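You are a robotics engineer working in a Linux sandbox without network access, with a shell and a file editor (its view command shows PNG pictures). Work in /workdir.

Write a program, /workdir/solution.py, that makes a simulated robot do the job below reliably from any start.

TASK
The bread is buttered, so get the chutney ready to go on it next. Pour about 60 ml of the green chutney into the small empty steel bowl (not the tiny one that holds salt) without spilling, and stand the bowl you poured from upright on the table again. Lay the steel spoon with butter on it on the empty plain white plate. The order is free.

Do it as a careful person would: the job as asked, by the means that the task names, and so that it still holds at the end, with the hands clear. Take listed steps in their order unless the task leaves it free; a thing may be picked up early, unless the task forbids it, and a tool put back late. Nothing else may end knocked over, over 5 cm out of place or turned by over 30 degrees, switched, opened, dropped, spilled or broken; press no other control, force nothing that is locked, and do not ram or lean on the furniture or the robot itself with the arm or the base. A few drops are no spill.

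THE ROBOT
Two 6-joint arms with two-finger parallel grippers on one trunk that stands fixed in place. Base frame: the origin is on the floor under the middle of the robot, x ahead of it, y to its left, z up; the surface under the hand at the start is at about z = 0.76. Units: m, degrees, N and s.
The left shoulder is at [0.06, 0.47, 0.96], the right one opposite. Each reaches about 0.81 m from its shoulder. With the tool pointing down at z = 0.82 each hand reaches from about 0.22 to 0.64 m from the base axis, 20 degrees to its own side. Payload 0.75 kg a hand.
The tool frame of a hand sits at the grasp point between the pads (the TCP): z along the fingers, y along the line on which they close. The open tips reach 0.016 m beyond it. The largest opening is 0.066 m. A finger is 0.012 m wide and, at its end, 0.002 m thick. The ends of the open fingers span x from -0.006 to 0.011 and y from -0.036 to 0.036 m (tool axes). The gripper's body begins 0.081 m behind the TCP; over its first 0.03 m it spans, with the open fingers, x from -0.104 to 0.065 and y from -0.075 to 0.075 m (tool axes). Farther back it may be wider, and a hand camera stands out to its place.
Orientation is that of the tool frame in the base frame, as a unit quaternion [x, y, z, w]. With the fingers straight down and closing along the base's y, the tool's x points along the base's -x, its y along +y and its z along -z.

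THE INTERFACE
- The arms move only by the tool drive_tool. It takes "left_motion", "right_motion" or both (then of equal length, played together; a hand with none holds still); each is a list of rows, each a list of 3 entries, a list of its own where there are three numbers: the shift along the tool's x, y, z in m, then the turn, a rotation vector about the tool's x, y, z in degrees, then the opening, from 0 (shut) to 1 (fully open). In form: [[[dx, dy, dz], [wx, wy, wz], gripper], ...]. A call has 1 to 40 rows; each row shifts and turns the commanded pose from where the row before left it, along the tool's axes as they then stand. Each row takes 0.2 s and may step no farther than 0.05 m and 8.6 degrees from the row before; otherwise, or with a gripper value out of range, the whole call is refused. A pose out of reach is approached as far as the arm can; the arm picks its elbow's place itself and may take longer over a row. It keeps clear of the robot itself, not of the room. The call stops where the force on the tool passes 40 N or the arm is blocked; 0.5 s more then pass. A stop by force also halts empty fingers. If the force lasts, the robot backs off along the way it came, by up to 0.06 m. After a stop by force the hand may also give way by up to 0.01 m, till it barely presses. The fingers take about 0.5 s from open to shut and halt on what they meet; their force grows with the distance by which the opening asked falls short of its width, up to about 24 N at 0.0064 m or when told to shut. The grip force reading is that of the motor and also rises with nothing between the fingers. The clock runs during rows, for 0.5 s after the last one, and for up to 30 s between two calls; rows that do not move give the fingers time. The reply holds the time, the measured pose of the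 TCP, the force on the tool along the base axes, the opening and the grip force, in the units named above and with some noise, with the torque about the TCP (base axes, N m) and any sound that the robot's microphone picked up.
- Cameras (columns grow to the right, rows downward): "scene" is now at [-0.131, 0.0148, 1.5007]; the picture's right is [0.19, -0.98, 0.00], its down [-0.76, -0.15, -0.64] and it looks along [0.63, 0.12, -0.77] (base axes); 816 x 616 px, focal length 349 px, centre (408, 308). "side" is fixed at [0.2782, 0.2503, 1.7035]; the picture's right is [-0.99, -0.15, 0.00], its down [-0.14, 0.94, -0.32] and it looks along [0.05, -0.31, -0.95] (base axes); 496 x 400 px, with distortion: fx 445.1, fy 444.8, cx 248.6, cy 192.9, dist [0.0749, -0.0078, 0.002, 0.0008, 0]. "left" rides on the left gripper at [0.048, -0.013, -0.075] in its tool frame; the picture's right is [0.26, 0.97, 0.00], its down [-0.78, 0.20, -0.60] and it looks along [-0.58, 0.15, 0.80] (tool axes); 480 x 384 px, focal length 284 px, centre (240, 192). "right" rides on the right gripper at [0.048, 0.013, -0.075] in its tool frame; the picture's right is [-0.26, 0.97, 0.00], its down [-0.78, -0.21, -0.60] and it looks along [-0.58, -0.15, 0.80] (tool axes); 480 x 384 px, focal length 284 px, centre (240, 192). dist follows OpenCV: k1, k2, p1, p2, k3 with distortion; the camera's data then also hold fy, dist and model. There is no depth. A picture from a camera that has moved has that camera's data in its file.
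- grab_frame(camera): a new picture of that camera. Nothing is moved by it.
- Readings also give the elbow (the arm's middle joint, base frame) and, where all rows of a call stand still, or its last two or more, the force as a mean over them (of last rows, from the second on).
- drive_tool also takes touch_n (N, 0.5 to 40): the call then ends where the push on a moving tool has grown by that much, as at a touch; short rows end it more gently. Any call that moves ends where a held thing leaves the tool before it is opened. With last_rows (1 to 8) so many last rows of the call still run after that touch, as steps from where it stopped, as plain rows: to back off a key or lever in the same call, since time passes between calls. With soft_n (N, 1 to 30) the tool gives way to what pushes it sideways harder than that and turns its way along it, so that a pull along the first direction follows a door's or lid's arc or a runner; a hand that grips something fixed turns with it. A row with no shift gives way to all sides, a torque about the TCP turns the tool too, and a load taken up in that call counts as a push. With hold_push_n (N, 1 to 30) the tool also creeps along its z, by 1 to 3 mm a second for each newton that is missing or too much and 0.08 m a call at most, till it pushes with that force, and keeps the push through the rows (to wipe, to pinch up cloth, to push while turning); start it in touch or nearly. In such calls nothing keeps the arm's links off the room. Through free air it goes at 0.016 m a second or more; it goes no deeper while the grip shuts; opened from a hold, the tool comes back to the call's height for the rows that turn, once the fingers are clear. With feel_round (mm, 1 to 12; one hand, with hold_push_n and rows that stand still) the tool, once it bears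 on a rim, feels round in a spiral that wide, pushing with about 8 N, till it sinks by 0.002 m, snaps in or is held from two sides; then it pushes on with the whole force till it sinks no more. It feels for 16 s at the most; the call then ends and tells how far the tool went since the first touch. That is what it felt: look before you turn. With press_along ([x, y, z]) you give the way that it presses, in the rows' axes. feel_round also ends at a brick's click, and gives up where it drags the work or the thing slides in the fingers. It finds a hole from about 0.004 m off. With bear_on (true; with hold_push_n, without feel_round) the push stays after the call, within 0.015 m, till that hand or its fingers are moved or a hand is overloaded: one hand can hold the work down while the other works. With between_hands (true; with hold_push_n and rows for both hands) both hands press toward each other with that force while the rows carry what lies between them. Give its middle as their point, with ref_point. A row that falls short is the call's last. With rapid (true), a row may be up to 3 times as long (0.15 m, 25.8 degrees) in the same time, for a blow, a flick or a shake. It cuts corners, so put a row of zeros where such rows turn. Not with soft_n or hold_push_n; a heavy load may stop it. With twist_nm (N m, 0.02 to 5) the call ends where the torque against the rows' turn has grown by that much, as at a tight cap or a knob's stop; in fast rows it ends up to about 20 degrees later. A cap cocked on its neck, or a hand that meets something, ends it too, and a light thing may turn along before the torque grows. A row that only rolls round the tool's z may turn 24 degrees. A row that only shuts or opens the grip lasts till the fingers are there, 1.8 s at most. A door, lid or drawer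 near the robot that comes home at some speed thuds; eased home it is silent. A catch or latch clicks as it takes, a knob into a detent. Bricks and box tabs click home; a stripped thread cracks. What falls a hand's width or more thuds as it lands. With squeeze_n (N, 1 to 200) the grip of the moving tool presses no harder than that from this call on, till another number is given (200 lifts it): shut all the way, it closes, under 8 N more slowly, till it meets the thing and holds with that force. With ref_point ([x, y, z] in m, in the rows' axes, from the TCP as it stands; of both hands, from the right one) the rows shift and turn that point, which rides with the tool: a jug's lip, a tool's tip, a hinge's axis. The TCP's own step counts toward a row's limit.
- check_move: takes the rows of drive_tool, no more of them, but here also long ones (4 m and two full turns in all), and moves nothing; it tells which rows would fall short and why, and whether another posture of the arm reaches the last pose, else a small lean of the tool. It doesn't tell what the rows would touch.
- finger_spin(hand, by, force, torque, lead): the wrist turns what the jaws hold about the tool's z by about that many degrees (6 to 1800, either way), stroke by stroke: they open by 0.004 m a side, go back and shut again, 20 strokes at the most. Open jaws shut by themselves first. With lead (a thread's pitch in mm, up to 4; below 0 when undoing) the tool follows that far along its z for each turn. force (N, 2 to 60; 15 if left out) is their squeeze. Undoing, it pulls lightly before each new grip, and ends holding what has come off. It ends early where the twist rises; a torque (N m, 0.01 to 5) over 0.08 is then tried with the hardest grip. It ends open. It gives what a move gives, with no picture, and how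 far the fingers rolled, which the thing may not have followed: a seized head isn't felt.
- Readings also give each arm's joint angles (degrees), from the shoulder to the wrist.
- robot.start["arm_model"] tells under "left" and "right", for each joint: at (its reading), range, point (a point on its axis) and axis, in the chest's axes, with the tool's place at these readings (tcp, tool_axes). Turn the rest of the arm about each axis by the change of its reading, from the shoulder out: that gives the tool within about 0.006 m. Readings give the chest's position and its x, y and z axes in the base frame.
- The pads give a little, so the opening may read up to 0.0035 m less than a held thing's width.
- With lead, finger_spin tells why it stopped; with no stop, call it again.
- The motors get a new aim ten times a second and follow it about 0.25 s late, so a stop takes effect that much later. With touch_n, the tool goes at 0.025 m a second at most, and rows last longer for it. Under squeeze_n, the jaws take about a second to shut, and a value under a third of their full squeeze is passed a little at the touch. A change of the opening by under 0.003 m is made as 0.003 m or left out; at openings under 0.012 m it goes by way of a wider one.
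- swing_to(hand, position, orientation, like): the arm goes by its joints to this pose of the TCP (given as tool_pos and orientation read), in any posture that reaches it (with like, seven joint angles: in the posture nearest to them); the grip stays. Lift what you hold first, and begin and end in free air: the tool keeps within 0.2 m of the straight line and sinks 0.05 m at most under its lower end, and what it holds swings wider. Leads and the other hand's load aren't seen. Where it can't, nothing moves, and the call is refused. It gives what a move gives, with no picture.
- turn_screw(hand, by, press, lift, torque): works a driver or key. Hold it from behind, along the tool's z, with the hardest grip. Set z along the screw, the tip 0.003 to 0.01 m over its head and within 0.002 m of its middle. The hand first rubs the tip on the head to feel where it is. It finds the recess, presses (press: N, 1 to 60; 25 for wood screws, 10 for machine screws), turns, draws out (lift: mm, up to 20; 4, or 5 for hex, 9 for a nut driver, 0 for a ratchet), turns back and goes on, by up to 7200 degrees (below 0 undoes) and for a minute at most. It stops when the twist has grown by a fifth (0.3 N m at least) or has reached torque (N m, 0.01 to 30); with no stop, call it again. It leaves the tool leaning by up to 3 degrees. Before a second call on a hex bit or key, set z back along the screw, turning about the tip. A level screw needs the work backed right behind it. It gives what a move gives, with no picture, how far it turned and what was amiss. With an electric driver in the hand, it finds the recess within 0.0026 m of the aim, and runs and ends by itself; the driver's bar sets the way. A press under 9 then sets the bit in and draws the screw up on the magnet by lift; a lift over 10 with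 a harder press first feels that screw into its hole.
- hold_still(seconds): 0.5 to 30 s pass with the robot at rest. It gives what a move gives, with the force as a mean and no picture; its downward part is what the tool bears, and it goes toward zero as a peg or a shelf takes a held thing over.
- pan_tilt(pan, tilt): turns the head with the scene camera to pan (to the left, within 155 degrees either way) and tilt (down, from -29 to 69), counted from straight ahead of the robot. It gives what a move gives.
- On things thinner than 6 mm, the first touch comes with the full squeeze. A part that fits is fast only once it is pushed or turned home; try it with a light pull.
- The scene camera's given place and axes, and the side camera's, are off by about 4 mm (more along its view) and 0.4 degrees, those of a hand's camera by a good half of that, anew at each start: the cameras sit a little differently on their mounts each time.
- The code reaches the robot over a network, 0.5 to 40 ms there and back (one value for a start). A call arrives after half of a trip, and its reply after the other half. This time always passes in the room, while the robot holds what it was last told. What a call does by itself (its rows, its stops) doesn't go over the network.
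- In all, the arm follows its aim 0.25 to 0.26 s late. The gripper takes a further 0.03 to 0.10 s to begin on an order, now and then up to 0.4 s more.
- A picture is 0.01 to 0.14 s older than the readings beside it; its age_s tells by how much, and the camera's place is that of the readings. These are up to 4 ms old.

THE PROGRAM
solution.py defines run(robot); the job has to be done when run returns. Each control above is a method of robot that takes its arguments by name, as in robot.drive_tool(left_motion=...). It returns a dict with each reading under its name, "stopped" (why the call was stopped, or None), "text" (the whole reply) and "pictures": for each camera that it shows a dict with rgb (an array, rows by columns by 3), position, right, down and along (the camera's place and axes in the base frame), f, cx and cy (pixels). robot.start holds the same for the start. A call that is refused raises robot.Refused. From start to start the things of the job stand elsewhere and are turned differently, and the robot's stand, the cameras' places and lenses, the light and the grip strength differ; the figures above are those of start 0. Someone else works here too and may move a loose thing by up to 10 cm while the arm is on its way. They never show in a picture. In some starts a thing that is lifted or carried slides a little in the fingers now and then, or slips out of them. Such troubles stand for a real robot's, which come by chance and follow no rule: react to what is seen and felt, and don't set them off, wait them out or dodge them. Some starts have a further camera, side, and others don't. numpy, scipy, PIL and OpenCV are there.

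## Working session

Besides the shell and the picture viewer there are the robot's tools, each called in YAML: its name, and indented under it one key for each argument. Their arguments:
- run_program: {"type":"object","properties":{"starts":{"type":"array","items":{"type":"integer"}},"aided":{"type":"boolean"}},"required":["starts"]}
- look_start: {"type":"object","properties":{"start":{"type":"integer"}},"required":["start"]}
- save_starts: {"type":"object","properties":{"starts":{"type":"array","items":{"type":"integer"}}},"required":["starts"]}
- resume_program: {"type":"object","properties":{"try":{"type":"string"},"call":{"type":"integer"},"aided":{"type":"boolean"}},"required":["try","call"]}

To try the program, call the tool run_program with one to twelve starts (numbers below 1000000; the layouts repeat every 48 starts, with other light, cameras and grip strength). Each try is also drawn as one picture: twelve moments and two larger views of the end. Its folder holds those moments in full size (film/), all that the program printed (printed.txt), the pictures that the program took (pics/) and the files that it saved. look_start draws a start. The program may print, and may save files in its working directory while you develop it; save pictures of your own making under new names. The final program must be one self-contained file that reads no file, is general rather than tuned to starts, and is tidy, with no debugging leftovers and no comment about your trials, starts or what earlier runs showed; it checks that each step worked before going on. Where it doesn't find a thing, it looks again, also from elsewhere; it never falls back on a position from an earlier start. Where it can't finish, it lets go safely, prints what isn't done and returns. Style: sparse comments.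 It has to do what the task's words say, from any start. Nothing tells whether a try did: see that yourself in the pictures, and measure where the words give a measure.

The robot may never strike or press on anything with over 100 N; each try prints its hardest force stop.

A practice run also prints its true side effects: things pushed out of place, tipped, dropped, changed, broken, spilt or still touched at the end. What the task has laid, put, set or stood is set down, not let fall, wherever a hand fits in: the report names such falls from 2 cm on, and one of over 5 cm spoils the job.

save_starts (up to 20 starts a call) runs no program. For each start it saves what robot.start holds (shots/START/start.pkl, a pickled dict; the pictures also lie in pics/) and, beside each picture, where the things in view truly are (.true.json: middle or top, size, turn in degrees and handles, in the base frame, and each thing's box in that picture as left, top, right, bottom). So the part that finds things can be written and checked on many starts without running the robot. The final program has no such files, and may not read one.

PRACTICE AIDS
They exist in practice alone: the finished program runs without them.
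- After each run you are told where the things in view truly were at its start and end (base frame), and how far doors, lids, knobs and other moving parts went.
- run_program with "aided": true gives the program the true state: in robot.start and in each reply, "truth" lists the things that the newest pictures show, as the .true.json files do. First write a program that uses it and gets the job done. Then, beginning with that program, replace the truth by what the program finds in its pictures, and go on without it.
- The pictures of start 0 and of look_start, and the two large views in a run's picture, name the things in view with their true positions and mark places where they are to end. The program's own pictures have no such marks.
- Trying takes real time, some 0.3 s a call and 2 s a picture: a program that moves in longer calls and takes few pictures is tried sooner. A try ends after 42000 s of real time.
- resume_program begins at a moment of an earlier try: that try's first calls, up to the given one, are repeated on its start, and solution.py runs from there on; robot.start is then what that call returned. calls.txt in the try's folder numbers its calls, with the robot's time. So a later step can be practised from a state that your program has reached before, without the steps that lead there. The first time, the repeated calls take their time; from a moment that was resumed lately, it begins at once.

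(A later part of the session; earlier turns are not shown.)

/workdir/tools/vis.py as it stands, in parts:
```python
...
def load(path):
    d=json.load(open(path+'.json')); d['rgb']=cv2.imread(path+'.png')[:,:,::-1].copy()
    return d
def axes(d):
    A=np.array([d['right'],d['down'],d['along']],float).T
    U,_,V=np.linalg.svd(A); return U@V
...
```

View /workdir/out/a.png

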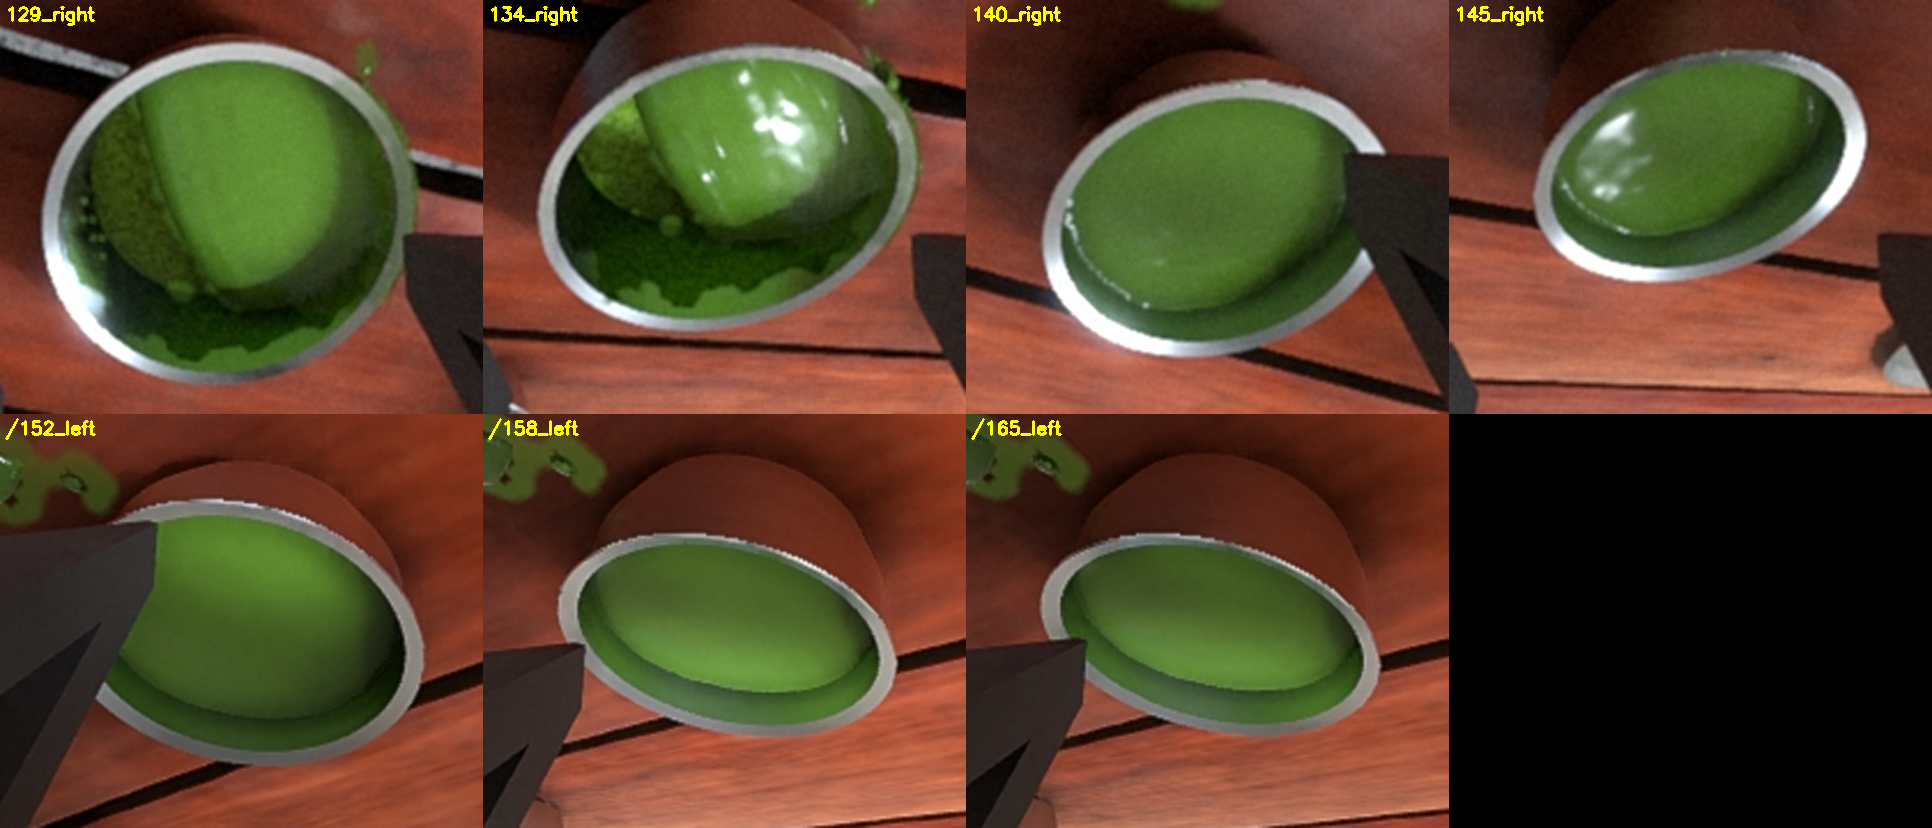

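```bash
cd /workdir
cat > src/p1_base.py <<'E'
"""Lay the butter spoon on the white plate and pour about 60 ml of chutney into the empty steel bowl."""
import itertools
from types import SimpleNamespace

import cv2
import numpy as np
from scipy.ndimage import distance_transform_edt, map_coordinates
from scipy.optimize import least_squares
from scipy.spatial.transform import Rotation

UP = np.array([0.0, 0.0, 1.0])
FLAT = np.array([1.0, 1.0, 0.0])
TABLE = 0.76
HANDS = ("right", "left")
SIDE = {"right": 1, "left": -1}
OTHER = {"right": "left", "left": "right"}

# Round things: outer radius, height of the rim, depth of the inner floor.
SOURCE = SimpleNamespace(radius=0.0495, height=0.044, floor=0.038)
DIP = SimpleNamespace(radius=0.0388, height=0.036, floor=0.030)
PLATE = SimpleNamespace(radius=0.0993, height=0.020)
# Both bowls' wall: share of the radius against share of the height below the rim.
WALL = ([0, 0.05, 0.2, 0.39, 0.45, 0.64, 0.83, 1], [0.95, 0.915, 0.907, 0.895, 0.885, 0.84, 0.763, 0.66])
WANTED_ML = 60.0


class Setback(Exception):
    """A step did not work; the scene has to be looked at again."""


# ---------------------------------------------------------------- geometry

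def unit(v):
    return np.asarray(v, float) / np.linalg.norm(v)


def turn(axis, degrees):
    return Rotation.from_rotvec(np.multiply.outer(np.radians(degrees), unit(axis))).as_matrix()


def yaw(degrees):
    return turn(UP, degrees)


def nod(degrees):
    return turn([0, 1, 0], degrees)


def rotvec(R):
    return Rotation.from_matrix(R).as_rotvec()


def heading(degrees):
    a = np.radians(degrees)
    return np.stack([np.cos(a), np.sin(a), 0 * a], -1)


def azimuth(v):
    return np.degrees(np.arctan2(v[..., 1], v[..., 0]))


def wrap(degrees):
    return (degrees + 180) % 360 - 180


def apart(a, b):
    return float(np.hypot(a[0] - b[0], a[1] - b[1]))


def at_height(p, z):
    return np.array([p[0], p[1], z])


def between(a, b):
    """The least rotation that takes direction a to direction b."""
    w = np.cross(a, b)
    return turn(w, np.degrees(np.arctan2(np.linalg.norm(w), a @ b))) if np.linalg.norm(w) > 1e-9 else np.eye(3)


def frame(p, R):
    T = np.zeros(np.broadcast_shapes(np.shape(p)[:-1], np.shape(R)[:-2]) + (4, 4))
    T[..., :3, :3], T[..., :3, 3], T[..., 3, 3] = R, p, 1
    return T


def shifted(T, v):
    return frame(T[..., :3, 3] + v, T[..., :3, :3])


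def place(T, points):
    return np.asarray(points) @ np.swapaxes(T[..., :3, :3], -1, -2) + T[..., None, :3, 3]


def gap(A, B):
    """Distance and angle between two poses."""
    return np.linalg.norm(B[:3, 3] - A[:3, 3]), np.degrees(np.linalg.norm(rotvec(A[:3, :3].T @ B[:3, :3])))


def line(A, B, step=0.025, degrees=6.0):
    """Poses from A (left out) to B."""
    far, angle = gap(A, B)
    n = int(max(1, np.ceil(far / step), np.ceil(angle / degrees)))
    s = np.arange(1, n + 1)[:, None] / n
    R = A[:3, :3] @ Rotation.from_rotvec(s * rotvec(A[:3, :3].T @ B[:3, :3])).as_matrix()
    return frame(A[:3, 3] + s * (B[:3, 3] - A[:3, 3]), R)


def polyline(poses, step=0.025, degrees=6.0):
    return np.concatenate([line(a, b, step, degrees) for a, b in zip(poses, poses[1:])])


def fingers_down(direction, pitch):
    """Tool axes with the fingers swung by pitch from straight down toward the given azimuth."""
    return yaw(direction) @ nod(180 - np.asarray(pitch, float))


def wall_radius(bowl, depth):
    return bowl.radius * np.interp(np.asarray(depth) / bowl.height, *WALL)


def volume_ml(bowl, depth):
    """Content of a bowl that is filled to this depth below its rim."""
    d = np.linspace(min(depth, bowl.floor), bowl.floor, 40)
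    return float(np.mean(np.pi * wall_radius(bowl, d) ** 2) * (d[-1] - d[0]) * 1e6)


# ---------------------------------------------------------------- arms

UPPER_ARM, FOREARM, HAND_LENGTH, ELBOW_KINK = 0.3059, 0.300, 0.200, 11.31
# Balls that cover the hand behind its fingertips: x, y, z, radius in tool axes.
HAND_BALLS = np.array(
    [[0, y, -0.1, 0.026] for y in (-0.056, -0.028, 0, 0.028, 0.056)]
    + [[0.004, y, -0.058, 0.022] for y in (-0.032, 0.032)]
    + [[0.052, 0, -0.088, 0.018], [-0.045, 0, -0.125, 0.026], [-0.082, 0, -0.108, 0.032],
       [0, 0, -0.14, 0.036], [0, 0, -0.195, 0.04]])
FINGER_BALLS = np.array([[0.002, y, z, 0.014] for y in (-0.03, 0, 0.03) for z in (0.003, -0.025)])


class Kinematics:
    """Joints are waist, shoulder, elbow, forearm roll, wrist bend and hand roll, in degrees."""

    def __init__(self, hand, start):
        self.side = SIDE[hand]
        self.shoulder = np.array(start["arm_model"][hand]["point"][1]) + start["chest position"]
        self.lens = np.array([0.048, 0.013 * self.side, -0.075])

    def from_reading(self, angles):
        return np.delete(angles, 2) * [self.side, 1, 1, self.side, 1, self.side]

    def elbow(self, q):
        return self.shoulder + UPPER_ARM * (yaw(q[..., 0]) @ nod(q[..., 1] + ELBOW_KINK))[..., 2]

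    def forward(self, q):
        F = yaw(q[..., 0]) @ nod(q[..., 1] + q[..., 2])
        R = F @ yaw(q[..., 3]) @ nod(q[..., 4]) @ yaw(q[..., 5])
        return frame(self.elbow(q) + FOREARM * F[..., 2] + HAND_LENGTH * R[..., 2], R)

    def inverse(self, T):
        """Joint angles with the wrist bent forward; the elbow is straight where T is out of reach."""
        w = T[..., :3, 3] - HAND_LENGTH * T[..., :3, 2] - self.shoulder
        bend = np.arccos(np.clip(((w ** 2).sum(-1) - UPPER_ARM ** 2 - FOREARM ** 2) / (2 * UPPER_ARM * FOREARM), -1, 1))
        upper = np.degrees(np.arctan2(np.hypot(w[..., 0], w[..., 1]), w[..., 2])
                           - np.arctan2(FOREARM * np.sin(bend), UPPER_ARM + FOREARM * np.cos(bend)))
        bend = np.degrees(bend)
        M = np.swapaxes(yaw(azimuth(w)) @ nod(upper + bend), -1, -2) @ T[..., :3, :3]
        wrist = np.degrees([np.arctan2(M[..., 1, 2], M[..., 0, 2]), np.arccos(np.clip(M[..., 2, 2], -1, 1)),
                            np.arctan2(M[..., 2, 1], -M[..., 2, 0])])
        return np.stack([azimuth(w), upper - ELBOW_KINK, bend + ELBOW_KINK, *wrist], -1)

    def ease(self, T):
        """Degrees to spare in the tightest joint. A nearly straight elbow or wrist counts as a limit."""
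        q = self.inverse(T)
        return np.min([120 - abs(q[..., 0]), 69 - q[..., 1], q[..., 1] + 60, (q[..., 2] - 40) / 2, 170 - q[..., 2],
                       165 - abs(q[..., 3]), q[..., 4] - 8, 120 - q[..., 4], 165 - abs(q[..., 5])], 0)

    def balls(self, T, fingers=False):
        """Centres and radii of the balls that cover hand and forearm."""
        own = np.vstack([HAND_BALLS, FINGER_BALLS]) if fingers else HAND_BALLS
        wrist = (T[..., :3, 3] - HAND_LENGTH * T[..., :3, 2])[..., None, :]
        along = np.array([[0.15], [0.32], [0.5], [0.7], [1.0]])
        forearm = wrist + along * (self.elbow(self.inverse(T))[..., None, :] - wrist)
        return np.concatenate([place(T, own[:, :3]), forearm], -2), np.r_[own[:, 3], np.full(len(along), 0.04)]


E
cat > src/e8.py <<'E'
class Arm(Kinematics):
    def __init__(s,robot,hand):
        super().__init__(hand,robot.start); s.robot=robot; s.hand=hand; s.r=robot.start; s.aim=s.pose(); s.g=1.
    def pose(s): return frame(s.r[s.hand+'_tool_pos'],Rotation.from_quat(s.r[s.hand+'_orientation']).as_matrix())
    def follow(s,P,**kw):
        for i in range(0,len(P),40):
            rows=[]
            for T in P[i:i+40]:
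                D=np.linalg.inv(s.aim)@T; rows.append([D[:3,3].tolist(),np.degrees(rotvec(D[:3,:3])).tolist(),s.g]); s.aim=T
            s.r=s.robot.drive_tool(**{s.hand+'_motion':rows},**kw)
            ks=[k for k in s.r if not k.startswith(('left','right','chest','head','time','text','pictures','truth','stopped'))]
            if ks or s.r['stopped']: print('NOTE',s.r['stopped'],{k:s.r[k] for k in ks})
            if s.r['stopped']: s.aim=s.pose(); return
    def swing(s,T):
        a,b=s.inverse(s.aim),s.inverse(T); t=np.linspace(0,1,12)[:,None]
        P=s.forward(a+t*(b-a)); s.follow(polyline(P,0.04,8)); print(s.hand,np.round(gap(s.pose(),T),3),np.round(b),s.r[s.hand+'_joint angles'])
    def view(s,target,az,el,dist,off=12):
        R=fingers_down(az,54-el+off); cam=target-dist*(np.cos(np.radians(el))*heading(az)-np.sin(np.radians(el))*UP)
        return frame(cam-R@s.lens,R)
def run(robot):
    T={t['name']:t for t in robot.start['truth']}
    A={h:Arm(robot,h) for h in HANDS}
    for h in HANDS: A[h].swing(A[h].forward(np.array([0,-25,112,0,90,0.])))
    robot.pan_tilt(pan=0,tilt=52); r=robot.grab_frame(camera='scene')
    import json; json.dump(r['truth'],open('truth.json','w'))
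    B=np.array(T['steel bowl of green chutney']['centre'])+[0,0,.022]; D=np.array(T['small steel dip bowl']['centre'])+[0,0,.018]; S=np.array(T['steel butter spoon']['centre'])
    a=A['right']
    a.swing(a.view(S,70,62,.21,12)); robot.grab_frame(camera='right')
    a.swing(a.view(B,azimuth(B-a.shoulder),48,.19,8)); robot.grab_frame(camera='right')
    a=A['left']
    a.swing(a.view(D,azimuth(D-a.shoulder),42,.24,10)); robot.grab_frame(camera='left')
    r=robot.grab_frame(camera='scene'); print([(t['name'],t['centre']) for t in r['truth'] if 'centre' in t and t['name'] in T and np.abs(np.array(t['centre'])-T[t['name']]['centre']).max()>0.003 and 'slice' not in t['name']])
E
cat src/p1_base.py src/e8.py > solution.py; python3 - <<'E'
import pickle,sys
from solution import *
for s in (0,5):
    d=pickle.load(open(f'shots/{s}/start.pkl','rb'))
    for h in HANDS:
        k=Kinematics(h,d); q=k.from_reading(d[h+'_joint angles']); T=k.forward(q)
        print(T[:3,3].round(4),d[h+'_tool_pos'],k.inverse(T).round(1),q,gap(T,frame(d[h+'_tool_pos'],Rotation.from_quat(d[h+'_orientation']).as_matrix())))
print(k.forward(np.array([0,-25,112,0,90,0.]))[:3,3], volume_ml(DIP,.012),volume_ml(SOURCE,.0172))
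A=[]
for s in range(36):
    d=pickle.load(open(f'shots/{s}/start.pkl','rb')); p=d['pictures']
    A.append([*p['scene']['position'],p['scene']['f'],p['right']['f'],p['left']['f'],*d['left_tool_pos'],*d['right_tool_pos'],*d['chest position']])
print(np.min(A,0).round(3),np.max(A,0).round(3))
E
```

```text
[ 0.2955 -0.196   1.1121] [0.2951, -0.196, 1.1121] [ 4.94e+01  1.60e+00  7.80e+01 -1.00e-01  1.01e+02  4.93e+01] [ 4.94e+01  1.60e+00  7.80e+01 -1.00e-01  1.01e+02  4.93e+01] (np.float64(0.00040063260751941774), np.float64(0.0745574030894531))
[0.3476 0.0683 0.9974] [0.3476, 0.0688, 0.9983] [-54.4  28.8  60.5  -0.   91.6 -54.3] [-54.4  28.8  60.5  -0.   91.6 -54.3] (np.float64(0.0009918880487009409), np.float64(0.12766638643007236))
[ 0.2971 -0.1922  1.1126] [0.2969, -0.1929, 1.1129] [ 49.5   2.4  77.    0.  101.2  49.3] [ 49.5   2.4  77.    0.  101.2  49.3] (np.float64(0.0007753666970410819), np.float64(0.0973779609170567))
[0.3323 0.1226 1.0005] [0.3321, 0.1231, 1.0003] [-51.9  16.9  78.7  -0.   84.9 -51.7] [-51.9  16.9  78.7  -0.   84.9 -51.7] (np.float64(0.0005401780635940682), np.float64(0.11300853772320005))
[0.29755913 0.47       1.0733844 ] 60.996400742133204 111.47710921152799
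[-1.470e-01 -1.900e-02  1.483e+00  3.057e+02  2.841e+02  2.841e+02
  2.650e-01  3.800e-02  9.980e-01  2.600e-01 -2.750e-01  1.000e+00
 -0.000e+00 -0.000e+00  9.600e-01] [-1.240e-01  1.700e-02  1.512e+00  4.231e+02  2.841e+02  2.841e+02
  3.540e-01  2.230e-01  1.107e+00  4.210e-01 -1.020e-01  1.113e+00
  0.000e+00  0.000e+00  9.600e-01]
```

```bash
cd /workdir && ls -la . src && cat src/p1_base.py
```

```text
.:
total 52
drwxr-xr-x  9 agent agent 4096 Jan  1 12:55 .
drwxr-xr-x 22 root  root  4096 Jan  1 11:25 ..
drwxr-xr-x  2 agent agent 4096 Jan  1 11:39 out
drwxr-xr-x  2 agent agent 4096 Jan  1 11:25 pics
drwxr-xr-x  9 agent agent 4096 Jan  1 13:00 runs
drwxr-xr-x 38 agent agent 4096 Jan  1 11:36 shots
-rw-r--r--  1 agent agent 9235 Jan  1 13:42 solution.py
drwxr-xr-x  2 agent agent 4096 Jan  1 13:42 src
drwxr-xr-x  3 agent agent 4096 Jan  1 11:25 start0
drwxr-xr-x  2 agent agent 4096 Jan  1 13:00 tools

src:
total 56
drwxr-xr-x 2 agent agent 4096 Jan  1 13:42 .
drwxr-xr-x 9 agent agent 4096 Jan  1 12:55 ..
-rw-r--r-- 1 agent agent 1539 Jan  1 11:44 e2.py
-rw-r--r-- 1 agent agent 2244 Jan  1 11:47 e3.py
-rw-r--r-- 1 agent agent 2641 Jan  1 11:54 e4.py
-rw-r--r-- 1 agent agent  755 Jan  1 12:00 e5.py
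-rw-r--r-- 1 agent agent 1032 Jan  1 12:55 e6.py
-rw-r--r-- 1 agent agent 1407 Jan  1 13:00 e7.py
-rw-r--r-- 1 agent agent 2287 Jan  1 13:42 e8.py
-rw-r--r-- 1 agent agent 5176 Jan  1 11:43 lib0.py
-rw-r--r-- 1 agent agent  657 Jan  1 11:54 lib1.py
-rw-r--r-- 1 agent agent 6948 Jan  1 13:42 p1_base.py
"""Lay the butter spoon on the white plate and pour about 60 ml of chutney into the empty steel bowl."""
import itertools
from types import SimpleNamespace

import cv2
import numpy as np
from scipy.ndimage import distance_transform_edt, map_coordinates
from scipy.optimize import least_squares
from scipy.spatial.transform import Rotation

UP = np.array([0.0, 0.0, 1.0])
FLAT = np.array([1.0, 1.0, 0.0])
TABLE = 0.76
HANDS = ("right", "left")
SIDE = {"right": 1, "left": -1}
OTHER = {"right": "left", "left": "right"}

# Round things: outer radius, height of the rim, depth of the inner floor.
SOURCE = SimpleNamespace(radius=0.0495, height=0.044, floor=0.038)
DIP = SimpleNamespace(radius=0.0388, height=0.036, floor=0.030)
PLATE = SimpleNamespace(radius=0.0993, height=0.020)
# Both bowls' wall: share of the radius against share of the height below the rim.
WALL = ([0, 0.05, 0.2, 0.39, 0.45, 0.64, 0.83, 1], [0.95, 0.915, 0.907, 0.895, 0.885, 0.84, 0.763, 0.66])
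WANTED_ML = 60.0


class Setback(Exception):
    """A step did not work; the scene has to be looked at again."""


# ---------------------------------------------------------------- geometry

def unit(v):
    return np.asarray(v, float) / np.linalg.norm(v)


def turn(axis, degrees):
    return Rotation.from_rotvec(np.multiply.outer(np.radians(degrees), unit(axis))).as_matrix()


def yaw(degrees):
    return turn(UP, degrees)


def nod(degrees):
    return turn([0, 1, 0], degrees)


def rotvec(R):
    return Rotation.from_matrix(R).as_rotvec()


def heading(degrees):
    a = np.radians(degrees)
    return np.stack([np.cos(a), np.sin(a), 0 * a], -1)


def azimuth(v):
    return np.degrees(np.arctan2(v[..., 1], v[..., 0]))


def wrap(degrees):
    return (degrees + 180) % 360 - 180


def apart(a, b):
    return float(np.hypot(a[0] - b[0], a[1] - b[1]))


def at_height(p, z):
    return np.array([p[0], p[1], z])


def between(a, b):
    """The least rotation that takes direction a to direction b."""
    w = np.cross(a, b)
    return turn(w, np.degrees(np.arctan2(np.linalg.norm(w), a @ b))) if np.linalg.norm(w) > 1e-9 else np.eye(3)


def frame(p, R):
    T = np.zeros(np.broadcast_shapes(np.shape(p)[:-1], np.shape(R)[:-2]) + (4, 4))
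    T[..., :3, :3], T[..., :3, 3], T[..., 3, 3] = R, p, 1
    return T


def shifted(T, v):
    return frame(T[..., :3, 3] + v, T[..., :3, :3])


def place(T, points):
    return np.asarray(points) @ np.swapaxes(T[..., :3, :3], -1, -2) + T[..., None, :3, 3]


def gap(A, B):
    """Distance and angle between two poses."""
    return np.linalg.norm(B[:3, 3] - A[:3, 3]), np.degrees(np.linalg.norm(rotvec(A[:3, :3].T @ B[:3, :3])))


def line(A, B, step=0.025, degrees=6.0):
    """Poses from A (left out) to B."""
    far, angle = gap(A, B)
    n = int(max(1, np.ceil(far / step), np.ceil(angle / degrees)))
    s = np.arange(1, n + 1)[:, None] / n
    R = A[:3, :3] @ Rotation.from_rotvec(s * rotvec(A[:3, :3].T @ B[:3, :3])).as_matrix()
    return frame(A[:3, 3] + s * (B[:3, 3] - A[:3, 3]), R)


def polyline(poses, step=0.025, degrees=6.0):
    return np.concatenate([line(a, b, step, degrees) for a, b in zip(poses, poses[1:])])


def fingers_down(direction, pitch):
    """Tool axes with the fingers swung by pitch from straight down toward the given azimuth."""
    return yaw(direction) @ nod(180 - np.asarray(pitch, float))


def wall_radius(bowl, depth):
    return bowl.radius * np.interp(np.asarray(depth) / bowl.height, *WALL)


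def volume_ml(bowl, depth):
    """Content of a bowl that is filled to this depth below its rim."""
    d = np.linspace(min(depth, bowl.floor), bowl.floor, 40)
    return float(np.mean(np.pi * wall_radius(bowl, d) ** 2) * (d[-1] - d[0]) * 1e6)


# ---------------------------------------------------------------- arms

UPPER_ARM, FOREARM, HAND_LENGTH, ELBOW_KINK = 0.3059, 0.300, 0.200, 11.31
# Balls that cover the hand behind its fingertips: x, y, z, radius in tool axes.
HAND_BALLS = np.array(
    [[0, y, -0.1, 0.026] for y in (-0.056, -0.028, 0, 0.028, 0.056)]
    + [[0.004, y, -0.058, 0.022] for y in (-0.032, 0.032)]
    + [[0.052, 0, -0.088, 0.018], [-0.045, 0, -0.125, 0.026], [-0.082, 0, -0.108, 0.032],
       [0, 0, -0.14, 0.036], [0, 0, -0.195, 0.04]])
FINGER_BALLS = np.array([[0.002, y, z, 0.014] for y in (-0.03, 0, 0.03) for z in (0.003, -0.025)])


class Kinematics:
    """Joints are waist, shoulder, elbow, forearm roll, wrist bend and hand roll, in degrees."""

    def __init__(self, hand, start):
        self.side = SIDE[hand]
        self.shoulder = np.array(start["arm_model"][hand]["point"][1]) + start["chest position"]
        self.lens = np.array([0.048, 0.013 * self.side, -0.075])

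    def from_reading(self, angles):
        return np.delete(angles, 2) * [self.side, 1, 1, self.side, 1, self.side]

    def elbow(self, q):
        return self.shoulder + UPPER_ARM * (yaw(q[..., 0]) @ nod(q[..., 1] + ELBOW_KINK))[..., 2]

    def forward(self, q):
        F = yaw(q[..., 0]) @ nod(q[..., 1] + q[..., 2])
        R = F @ yaw(q[..., 3]) @ nod(q[..., 4]) @ yaw(q[..., 5])
        return frame(self.elbow(q) + FOREARM * F[..., 2] + HAND_LENGTH * R[..., 2], R)

    def inverse(self, T):
        """Joint angles with the wrist bent forward; the elbow is straight where T is out of reach."""
        w = T[..., :3, 3] - HAND_LENGTH * T[..., :3, 2] - self.shoulder
        bend = np.arccos(np.clip(((w ** 2).sum(-1) - UPPER_ARM ** 2 - FOREARM ** 2) / (2 * UPPER_ARM * FOREARM), -1, 1))
        upper = np.degrees(np.arctan2(np.hypot(w[..., 0], w[..., 1]), w[..., 2])
                           - np.arctan2(FOREARM * np.sin(bend), UPPER_ARM + FOREARM * np.cos(bend)))
        bend = np.degrees(bend)
        M = np.swapaxes(yaw(azimuth(w)) @ nod(upper + bend), -1, -2) @ T[..., :3, :3]
        wrist = np.degrees([np.arctan2(M[..., 1, 2], M[..., 0, 2]), np.arccos(np.clip(M[..., 2, 2], -1, 1)),
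                            np.arctan2(M[..., 2, 1], -M[..., 2, 0])])
        return np.stack([azimuth(w), upper - ELBOW_KINK, bend + ELBOW_KINK, *wrist], -1)

    def ease(self, T):
        """Degrees to spare in the tightest joint. A nearly straight elbow or wrist counts as a limit."""
        q = self.inverse(T)
        return np.min([120 - abs(q[..., 0]), 69 - q[..., 1], q[..., 1] + 60, (q[..., 2] - 40) / 2, 170 - q[..., 2],
                       165 - abs(q[..., 3]), q[..., 4] - 8, 120 - q[..., 4], 165 - abs(q[..., 5])], 0)

    def balls(self, T, fingers=False):
        """Centres and radii of the balls that cover hand and forearm."""
        own = np.vstack([HAND_BALLS, FINGER_BALLS]) if fingers else HAND_BALLS
        wrist = (T[..., :3, 3] - HAND_LENGTH * T[..., :3, 2])[..., None, :]
        along = np.array([[0.15], [0.32], [0.5], [0.7], [1.0]])
        forearm = wrist + along * (self.elbow(self.inverse(T))[..., None, :] - wrist)
        return np.concatenate([place(T, own[:, :3]), forearm], -2), np.r_[own[:, 3], np.full(len(along), 0.04)]
```

```bash
cd /workdir && cat src/e8.py && cat src/lib0.py && cat src/lib1.py
```

```text
class Arm(Kinematics):
    def __init__(s,robot,hand):
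        super().__init__(hand,robot.start); s.robot=robot; s.hand=hand; s.r=robot.start; s.aim=s.pose(); s.g=1.
    def pose(s): return frame(s.r[s.hand+'_tool_pos'],Rotation.from_quat(s.r[s.hand+'_orientation']).as_matrix())
    def follow(s,P,**kw):
        for i in range(0,len(P),40):
            rows=[]
            for T in P[i:i+40]:
                D=np.linalg.inv(s.aim)@T; rows.append([D[:3,3].tolist(),np.degrees(rotvec(D[:3,:3])).tolist(),s.g]); s.aim=T
            s.r=s.robot.drive_tool(**{s.hand+'_motion':rows},**kw)
            ks=[k for k in s.r if not k.startswith(('left','right','chest','head','time','text','pictures','truth','stopped'))]
            if ks or s.r['stopped']: print('NOTE',s.r['stopped'],{k:s.r[k] for k in ks})
            if s.r['stopped']: s.aim=s.pose(); return
    def swing(s,T):
        a,b=s.inverse(s.aim),s.inverse(T); t=np.linspace(0,1,12)[:,None]
        P=s.forward(a+t*(b-a)); s.follow(polyline(P,0.04,8)); print(s.hand,np.round(gap(s.pose(),T),3),np.round(b),s.r[s.hand+'_joint angles'])
    def view(s,target,az,el,dist,off=12):
        R=fingers_down(az,54-el+off); cam=target-dist*(np.cos(np.radians(el))*heading(az)-np.sin(np.radians(el))*UP)
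        return frame(cam-R@s.lens,R)
def run(robot):
    T={t['name']:t for t in robot.start['truth']}
    A={h:Arm(robot,h) for h in HANDS}
    for h in HANDS: A[h].swing(A[h].forward(np.array([0,-25,112,0,90,0.])))
    robot.pan_tilt(pan=0,tilt=52); r=robot.grab_frame(camera='scene')
    import json; json.dump(r['truth'],open('truth.json','w'))
    B=np.array(T['steel bowl of green chutney']['centre'])+[0,0,.022]; D=np.array(T['small steel dip bowl']['centre'])+[0,0,.018]; S=np.array(T['steel butter spoon']['centre'])
    a=A['right']
    a.swing(a.view(S,70,62,.21,12)); robot.grab_frame(camera='right')
    a.swing(a.view(B,azimuth(B-a.shoulder),48,.19,8)); robot.grab_frame(camera='right')
    a=A['left']
    a.swing(a.view(D,azimuth(D-a.shoulder),42,.24,10)); robot.grab_frame(camera='left')
    r=robot.grab_frame(camera='scene'); print([(t['name'],t['centre']) for t in r['truth'] if 'centre' in t and t['name'] in T and np.abs(np.array(t['centre'])-T[t['name']]['centre']).max()>0.003 and 'slice' not in t['name']])
import numpy as np, cv2, json, pickle
from scipy.spatial.transform import Rotation as Rot
from scipy.optimize import least_squares
from scipy.ndimage import map_coordinates
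np.set_printoptions(precision=4,suppress=True,linewidth=200)
UP=np.array([0,0,1.])
SH={'left':np.array([0.06,0.47,0.96]),'right':np.array([0.06,-0.47,0.96])}
def unit(v): return np.asarray(v,float)/np.linalg.norm(v)
def turn(axis,deg): return Rot.from_rotvec(unit(axis)*np.radians(deg)).as_matrix()
def head(az): return np.array([np.cos(np.radians(az)),np.sin(np.radians(az)),0])
def azim(v): return np.degrees(np.arctan2(v[1],v[0]))
def toolR(az,pitch,roll=0): return turn(UP,az)@turn([0,1,0],-pitch)@np.diag([-1.,1,-1])@turn(UP,roll)
def rotvec(R): return Rot.from_matrix(R).as_rotvec()
class Cam:
    def __init__(s,d):
        s.rgb=np.asarray(d['rgb']); s.o=np.array(d['position'],float)
        U,_,V=np.linalg.svd(np.array([d['right'],d['down'],d['along']],float).T); s.A=U@V
        s.f=d['f']; s.c=np.array([d['cx'],d['cy']])-0.5
    def px(s,P):
        Q=(np.asarray(P)-s.o)@s.A
        return Q[...,:2]/np.maximum(Q[...,2:],1e-3)*s.f+s.c
    def rays(s,uv):
        uv=np.asarray(uv,float)
        return np.concatenate([(uv-s.c)/s.f,np.ones(uv.shape[:-1]+(1,))],-1)@s.A.T
    def hit(s,uv,c,n=UP):
        r=s.rays(uv); return s.o+r*(((c-s.o)@n)/(r@n))[...,None]
def ring(c,n,r,N=90):
    n=unit(n); a=unit(np.cross([0,1,0],n)); b=np.cross(n,a); t=np.arange(N)*2*np.pi/N
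    return c+r*(np.cos(t)[:,None]*a+np.sin(t)[:,None]*b)
def sample(im,uv): return map_coordinates(im,[uv[...,1],uv[...,0]],order=1,mode='constant',cval=np.nan)
def redness(rgb):
    f=cv2.GaussianBlur(rgb.astype(np.float32),(0,0),0.7)
    return (f[...,0]-f[...,1])/(f[...,0]+f[...,1]+20)
def fit_rim(cam,c,r,n=UP,search=60):
    red=np.clip(redness(cam.rgb),0.05,0.25)
    best=(-1,)
    for k in(0.88,0.94,1,1.06,1.13):
        cc=cam.o+(c-cam.o)*k
        a=cam.px(ring(cc,n,r*1.07,48));b=cam.px(ring(cc,n,r*0.94,48))
        g=np.arange(-search,search+1,2.); S=np.stack(np.meshgrid(g,g),-1).reshape(-1,1,2)
        sc=np.nan_to_num(sample(red,a+S)-sample(red,b+S)).mean(1)
        i=sc.argmax()
        if sc[i]>best[0]: best=(sc[i],cc,S[i,0])
    _,cc,sh=best
    cc=cam.o+unit(cam.rays(cam.px(cc)+sh))*np.linalg.norm(cc-cam.o)
    f=cam.rgb.astype(np.float32)
    rd=redness(cam.rgb)
    x=np.r_[cc,0,0]; e1=unit(np.cross([0,1,0],n)); e2=np.cross(n,e1)
    N=lambda x:unit(n+x[3]*e1+x[4]*e2)
    for w in(10,6,3,2.5):
        uv=cam.px(ring(x[:3],N(x),r,120)); t=np.roll(uv,-1,0)-np.roll(uv,1,0); nm=np.c_[t[:,1],-t[:,0]]; nm/=np.linalg.norm(nm,axis=1)[:,None]
        if ((uv-uv.mean(0))*nm).sum()<0: nm=-nm
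        s=np.arange(-w-1.5,w+1.51,0.25)
        L=uv[:,None]+s[:,None]*nm[:,None]
        p=np.clip(sample(rd,L),0.0,0.35)
        d=np.nan_to_num(p[:,12:]-p[:,:-12]); j=d.argmax(1); ok=d.max(1)>0.12
        E=L[np.arange(120),j+6][ok]
        if ok.sum()<15: return None
        def res(x):
            P=cam.hit(E,x[:3],N(x)); Q=x[:3]+(P-x[:3])*(r/np.linalg.norm(P-x[:3],axis=1))[:,None]
            return np.r_[((cam.px(Q)-E)*nm[ok]).sum(1),x[3:]/0.1]
        sol=least_squares(res,x,loss='cauchy',f_scale=max(0.5,w/6),x_scale=[.001,.001,.001,.01,.01]); x=sol.x
    return x[:3],N(x),(np.abs(sol.fun[:-2])<1).sum()/120,best[0]
class Bot:
    def __init__(s,robot):
        s.robot=robot; s.r=robot.start; s.cmd={h:s.pose(h) for h in SH}; s.g={h:1. for h in SH}
        s.T={t['name']:t for t in robot.start.get('truth',[])}
    def pose(s,h): return np.array(s.r[h+'_tool_pos']),Rot.from_quat(s.r[h+'_orientation']).as_matrix()
    def truth(s,r):
        for t in r.get('truth',[]): s.T[t['name']]=t
    def follow(s,h,poses,**kw):
        for i in range(0,len(poses),40):
            p,R=s.cmd[h]; rows=[]
            for q,Q in poses[i:i+40]:
                rows.append([(R.T@(q-p)).tolist(),np.degrees(rotvec(R.T@Q)).tolist(),s.g[h]]); p,R=q,Q
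            s.r=s.robot.drive_tool(**{h+'_motion':rows},**kw); s.cmd[h]=(p,R)
            if s.r['stopped']:
                print('STOP',s.r['stopped']); s.cmd[h]=s.pose(h); return False
        return True
    def line(s,h,p1,R1,step=0.03,deg=6,**kw):
        p0,R0=s.cmd[h]; w=rotvec(R0.T@R1); p1=np.array(p1,float)
        n=int(max(1,np.ceil(np.linalg.norm(p1-p0)/step),np.ceil(np.degrees(np.linalg.norm(w))/deg)))
        return s.follow(h,[(p0+(p1-p0)*k/n,R0@Rot.from_rotvec(w*k/n).as_matrix()) for k in range(1,n+1)],**kw)
    def settle(s,h,p,R,tol=0.001,n=4):
        for i in range(n):
            q,Q=s.pose(h); e=p-q
            if np.linalg.norm(e)<tol: break
            s.line(h,s.cmd[h][0]+0.8*e,Rot.from_rotvec(0.5*rotvec(R@Q.T)).as_matrix()@s.cmd[h][1])
        q,Q=s.pose(h); print('settled',i,q-p,np.degrees(rotvec(Q@R.T)),'cmd off',s.cmd[h][0]-q)
    def grip(s,h,g,**kw):
        s.g[h]=g; s.follow(h,[s.cmd[h]],**kw); print('grip',s.r[h+'_grip_width'],s.r[h+'_gripper_force'],s.r['time_s'])
    def look(s,c):
        r=s.robot.grab_frame(camera=c); s.truth(r); return Cam(r['pictures'][c])
    def say(s,h,tag=''): print(tag,s.r['time_s'],s.r[h+'_tool_pos'],s.r[h+'_joint angles'],s.r[h+'_wrist_force'],s.r[h+'_grip_width'])
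SRC='steel bowl of green chutney'; DIP='small steel dip bowl'
def align(a,b):
    w=np.cross(a,b); s=np.linalg.norm(w)
    return np.eye(3) if s<1e-9 else Rot.from_rotvec(w/s*np.arctan2(s,a@b)).as_matrix()
def rimgrasp(pitch,lean,depth,side=-1):
    # bowl frame, rim centre at origin; returns TCP pose with the wrist toward -x
    R=turn([1,0,0],-side*lean)@toolR(0,pitch)
    tip=R@[0.006,0,0.016]
    k=depth/-R[2,2]
    cross=tip-k*R[:,2]
    mid=tip-0.6*k*R[:,2]
    p=np.array([-mid[0],side*0.047-cross[1],-depth-tip[2]])
    w=p-0.2*R[:,2]
    Z=turn(UP,180-azim(w))
    return Z@p,Z@R
def in_tool(b,h,c,n):
    p,R=b.pose(h); return R.T@(c-p),R.T@n
```

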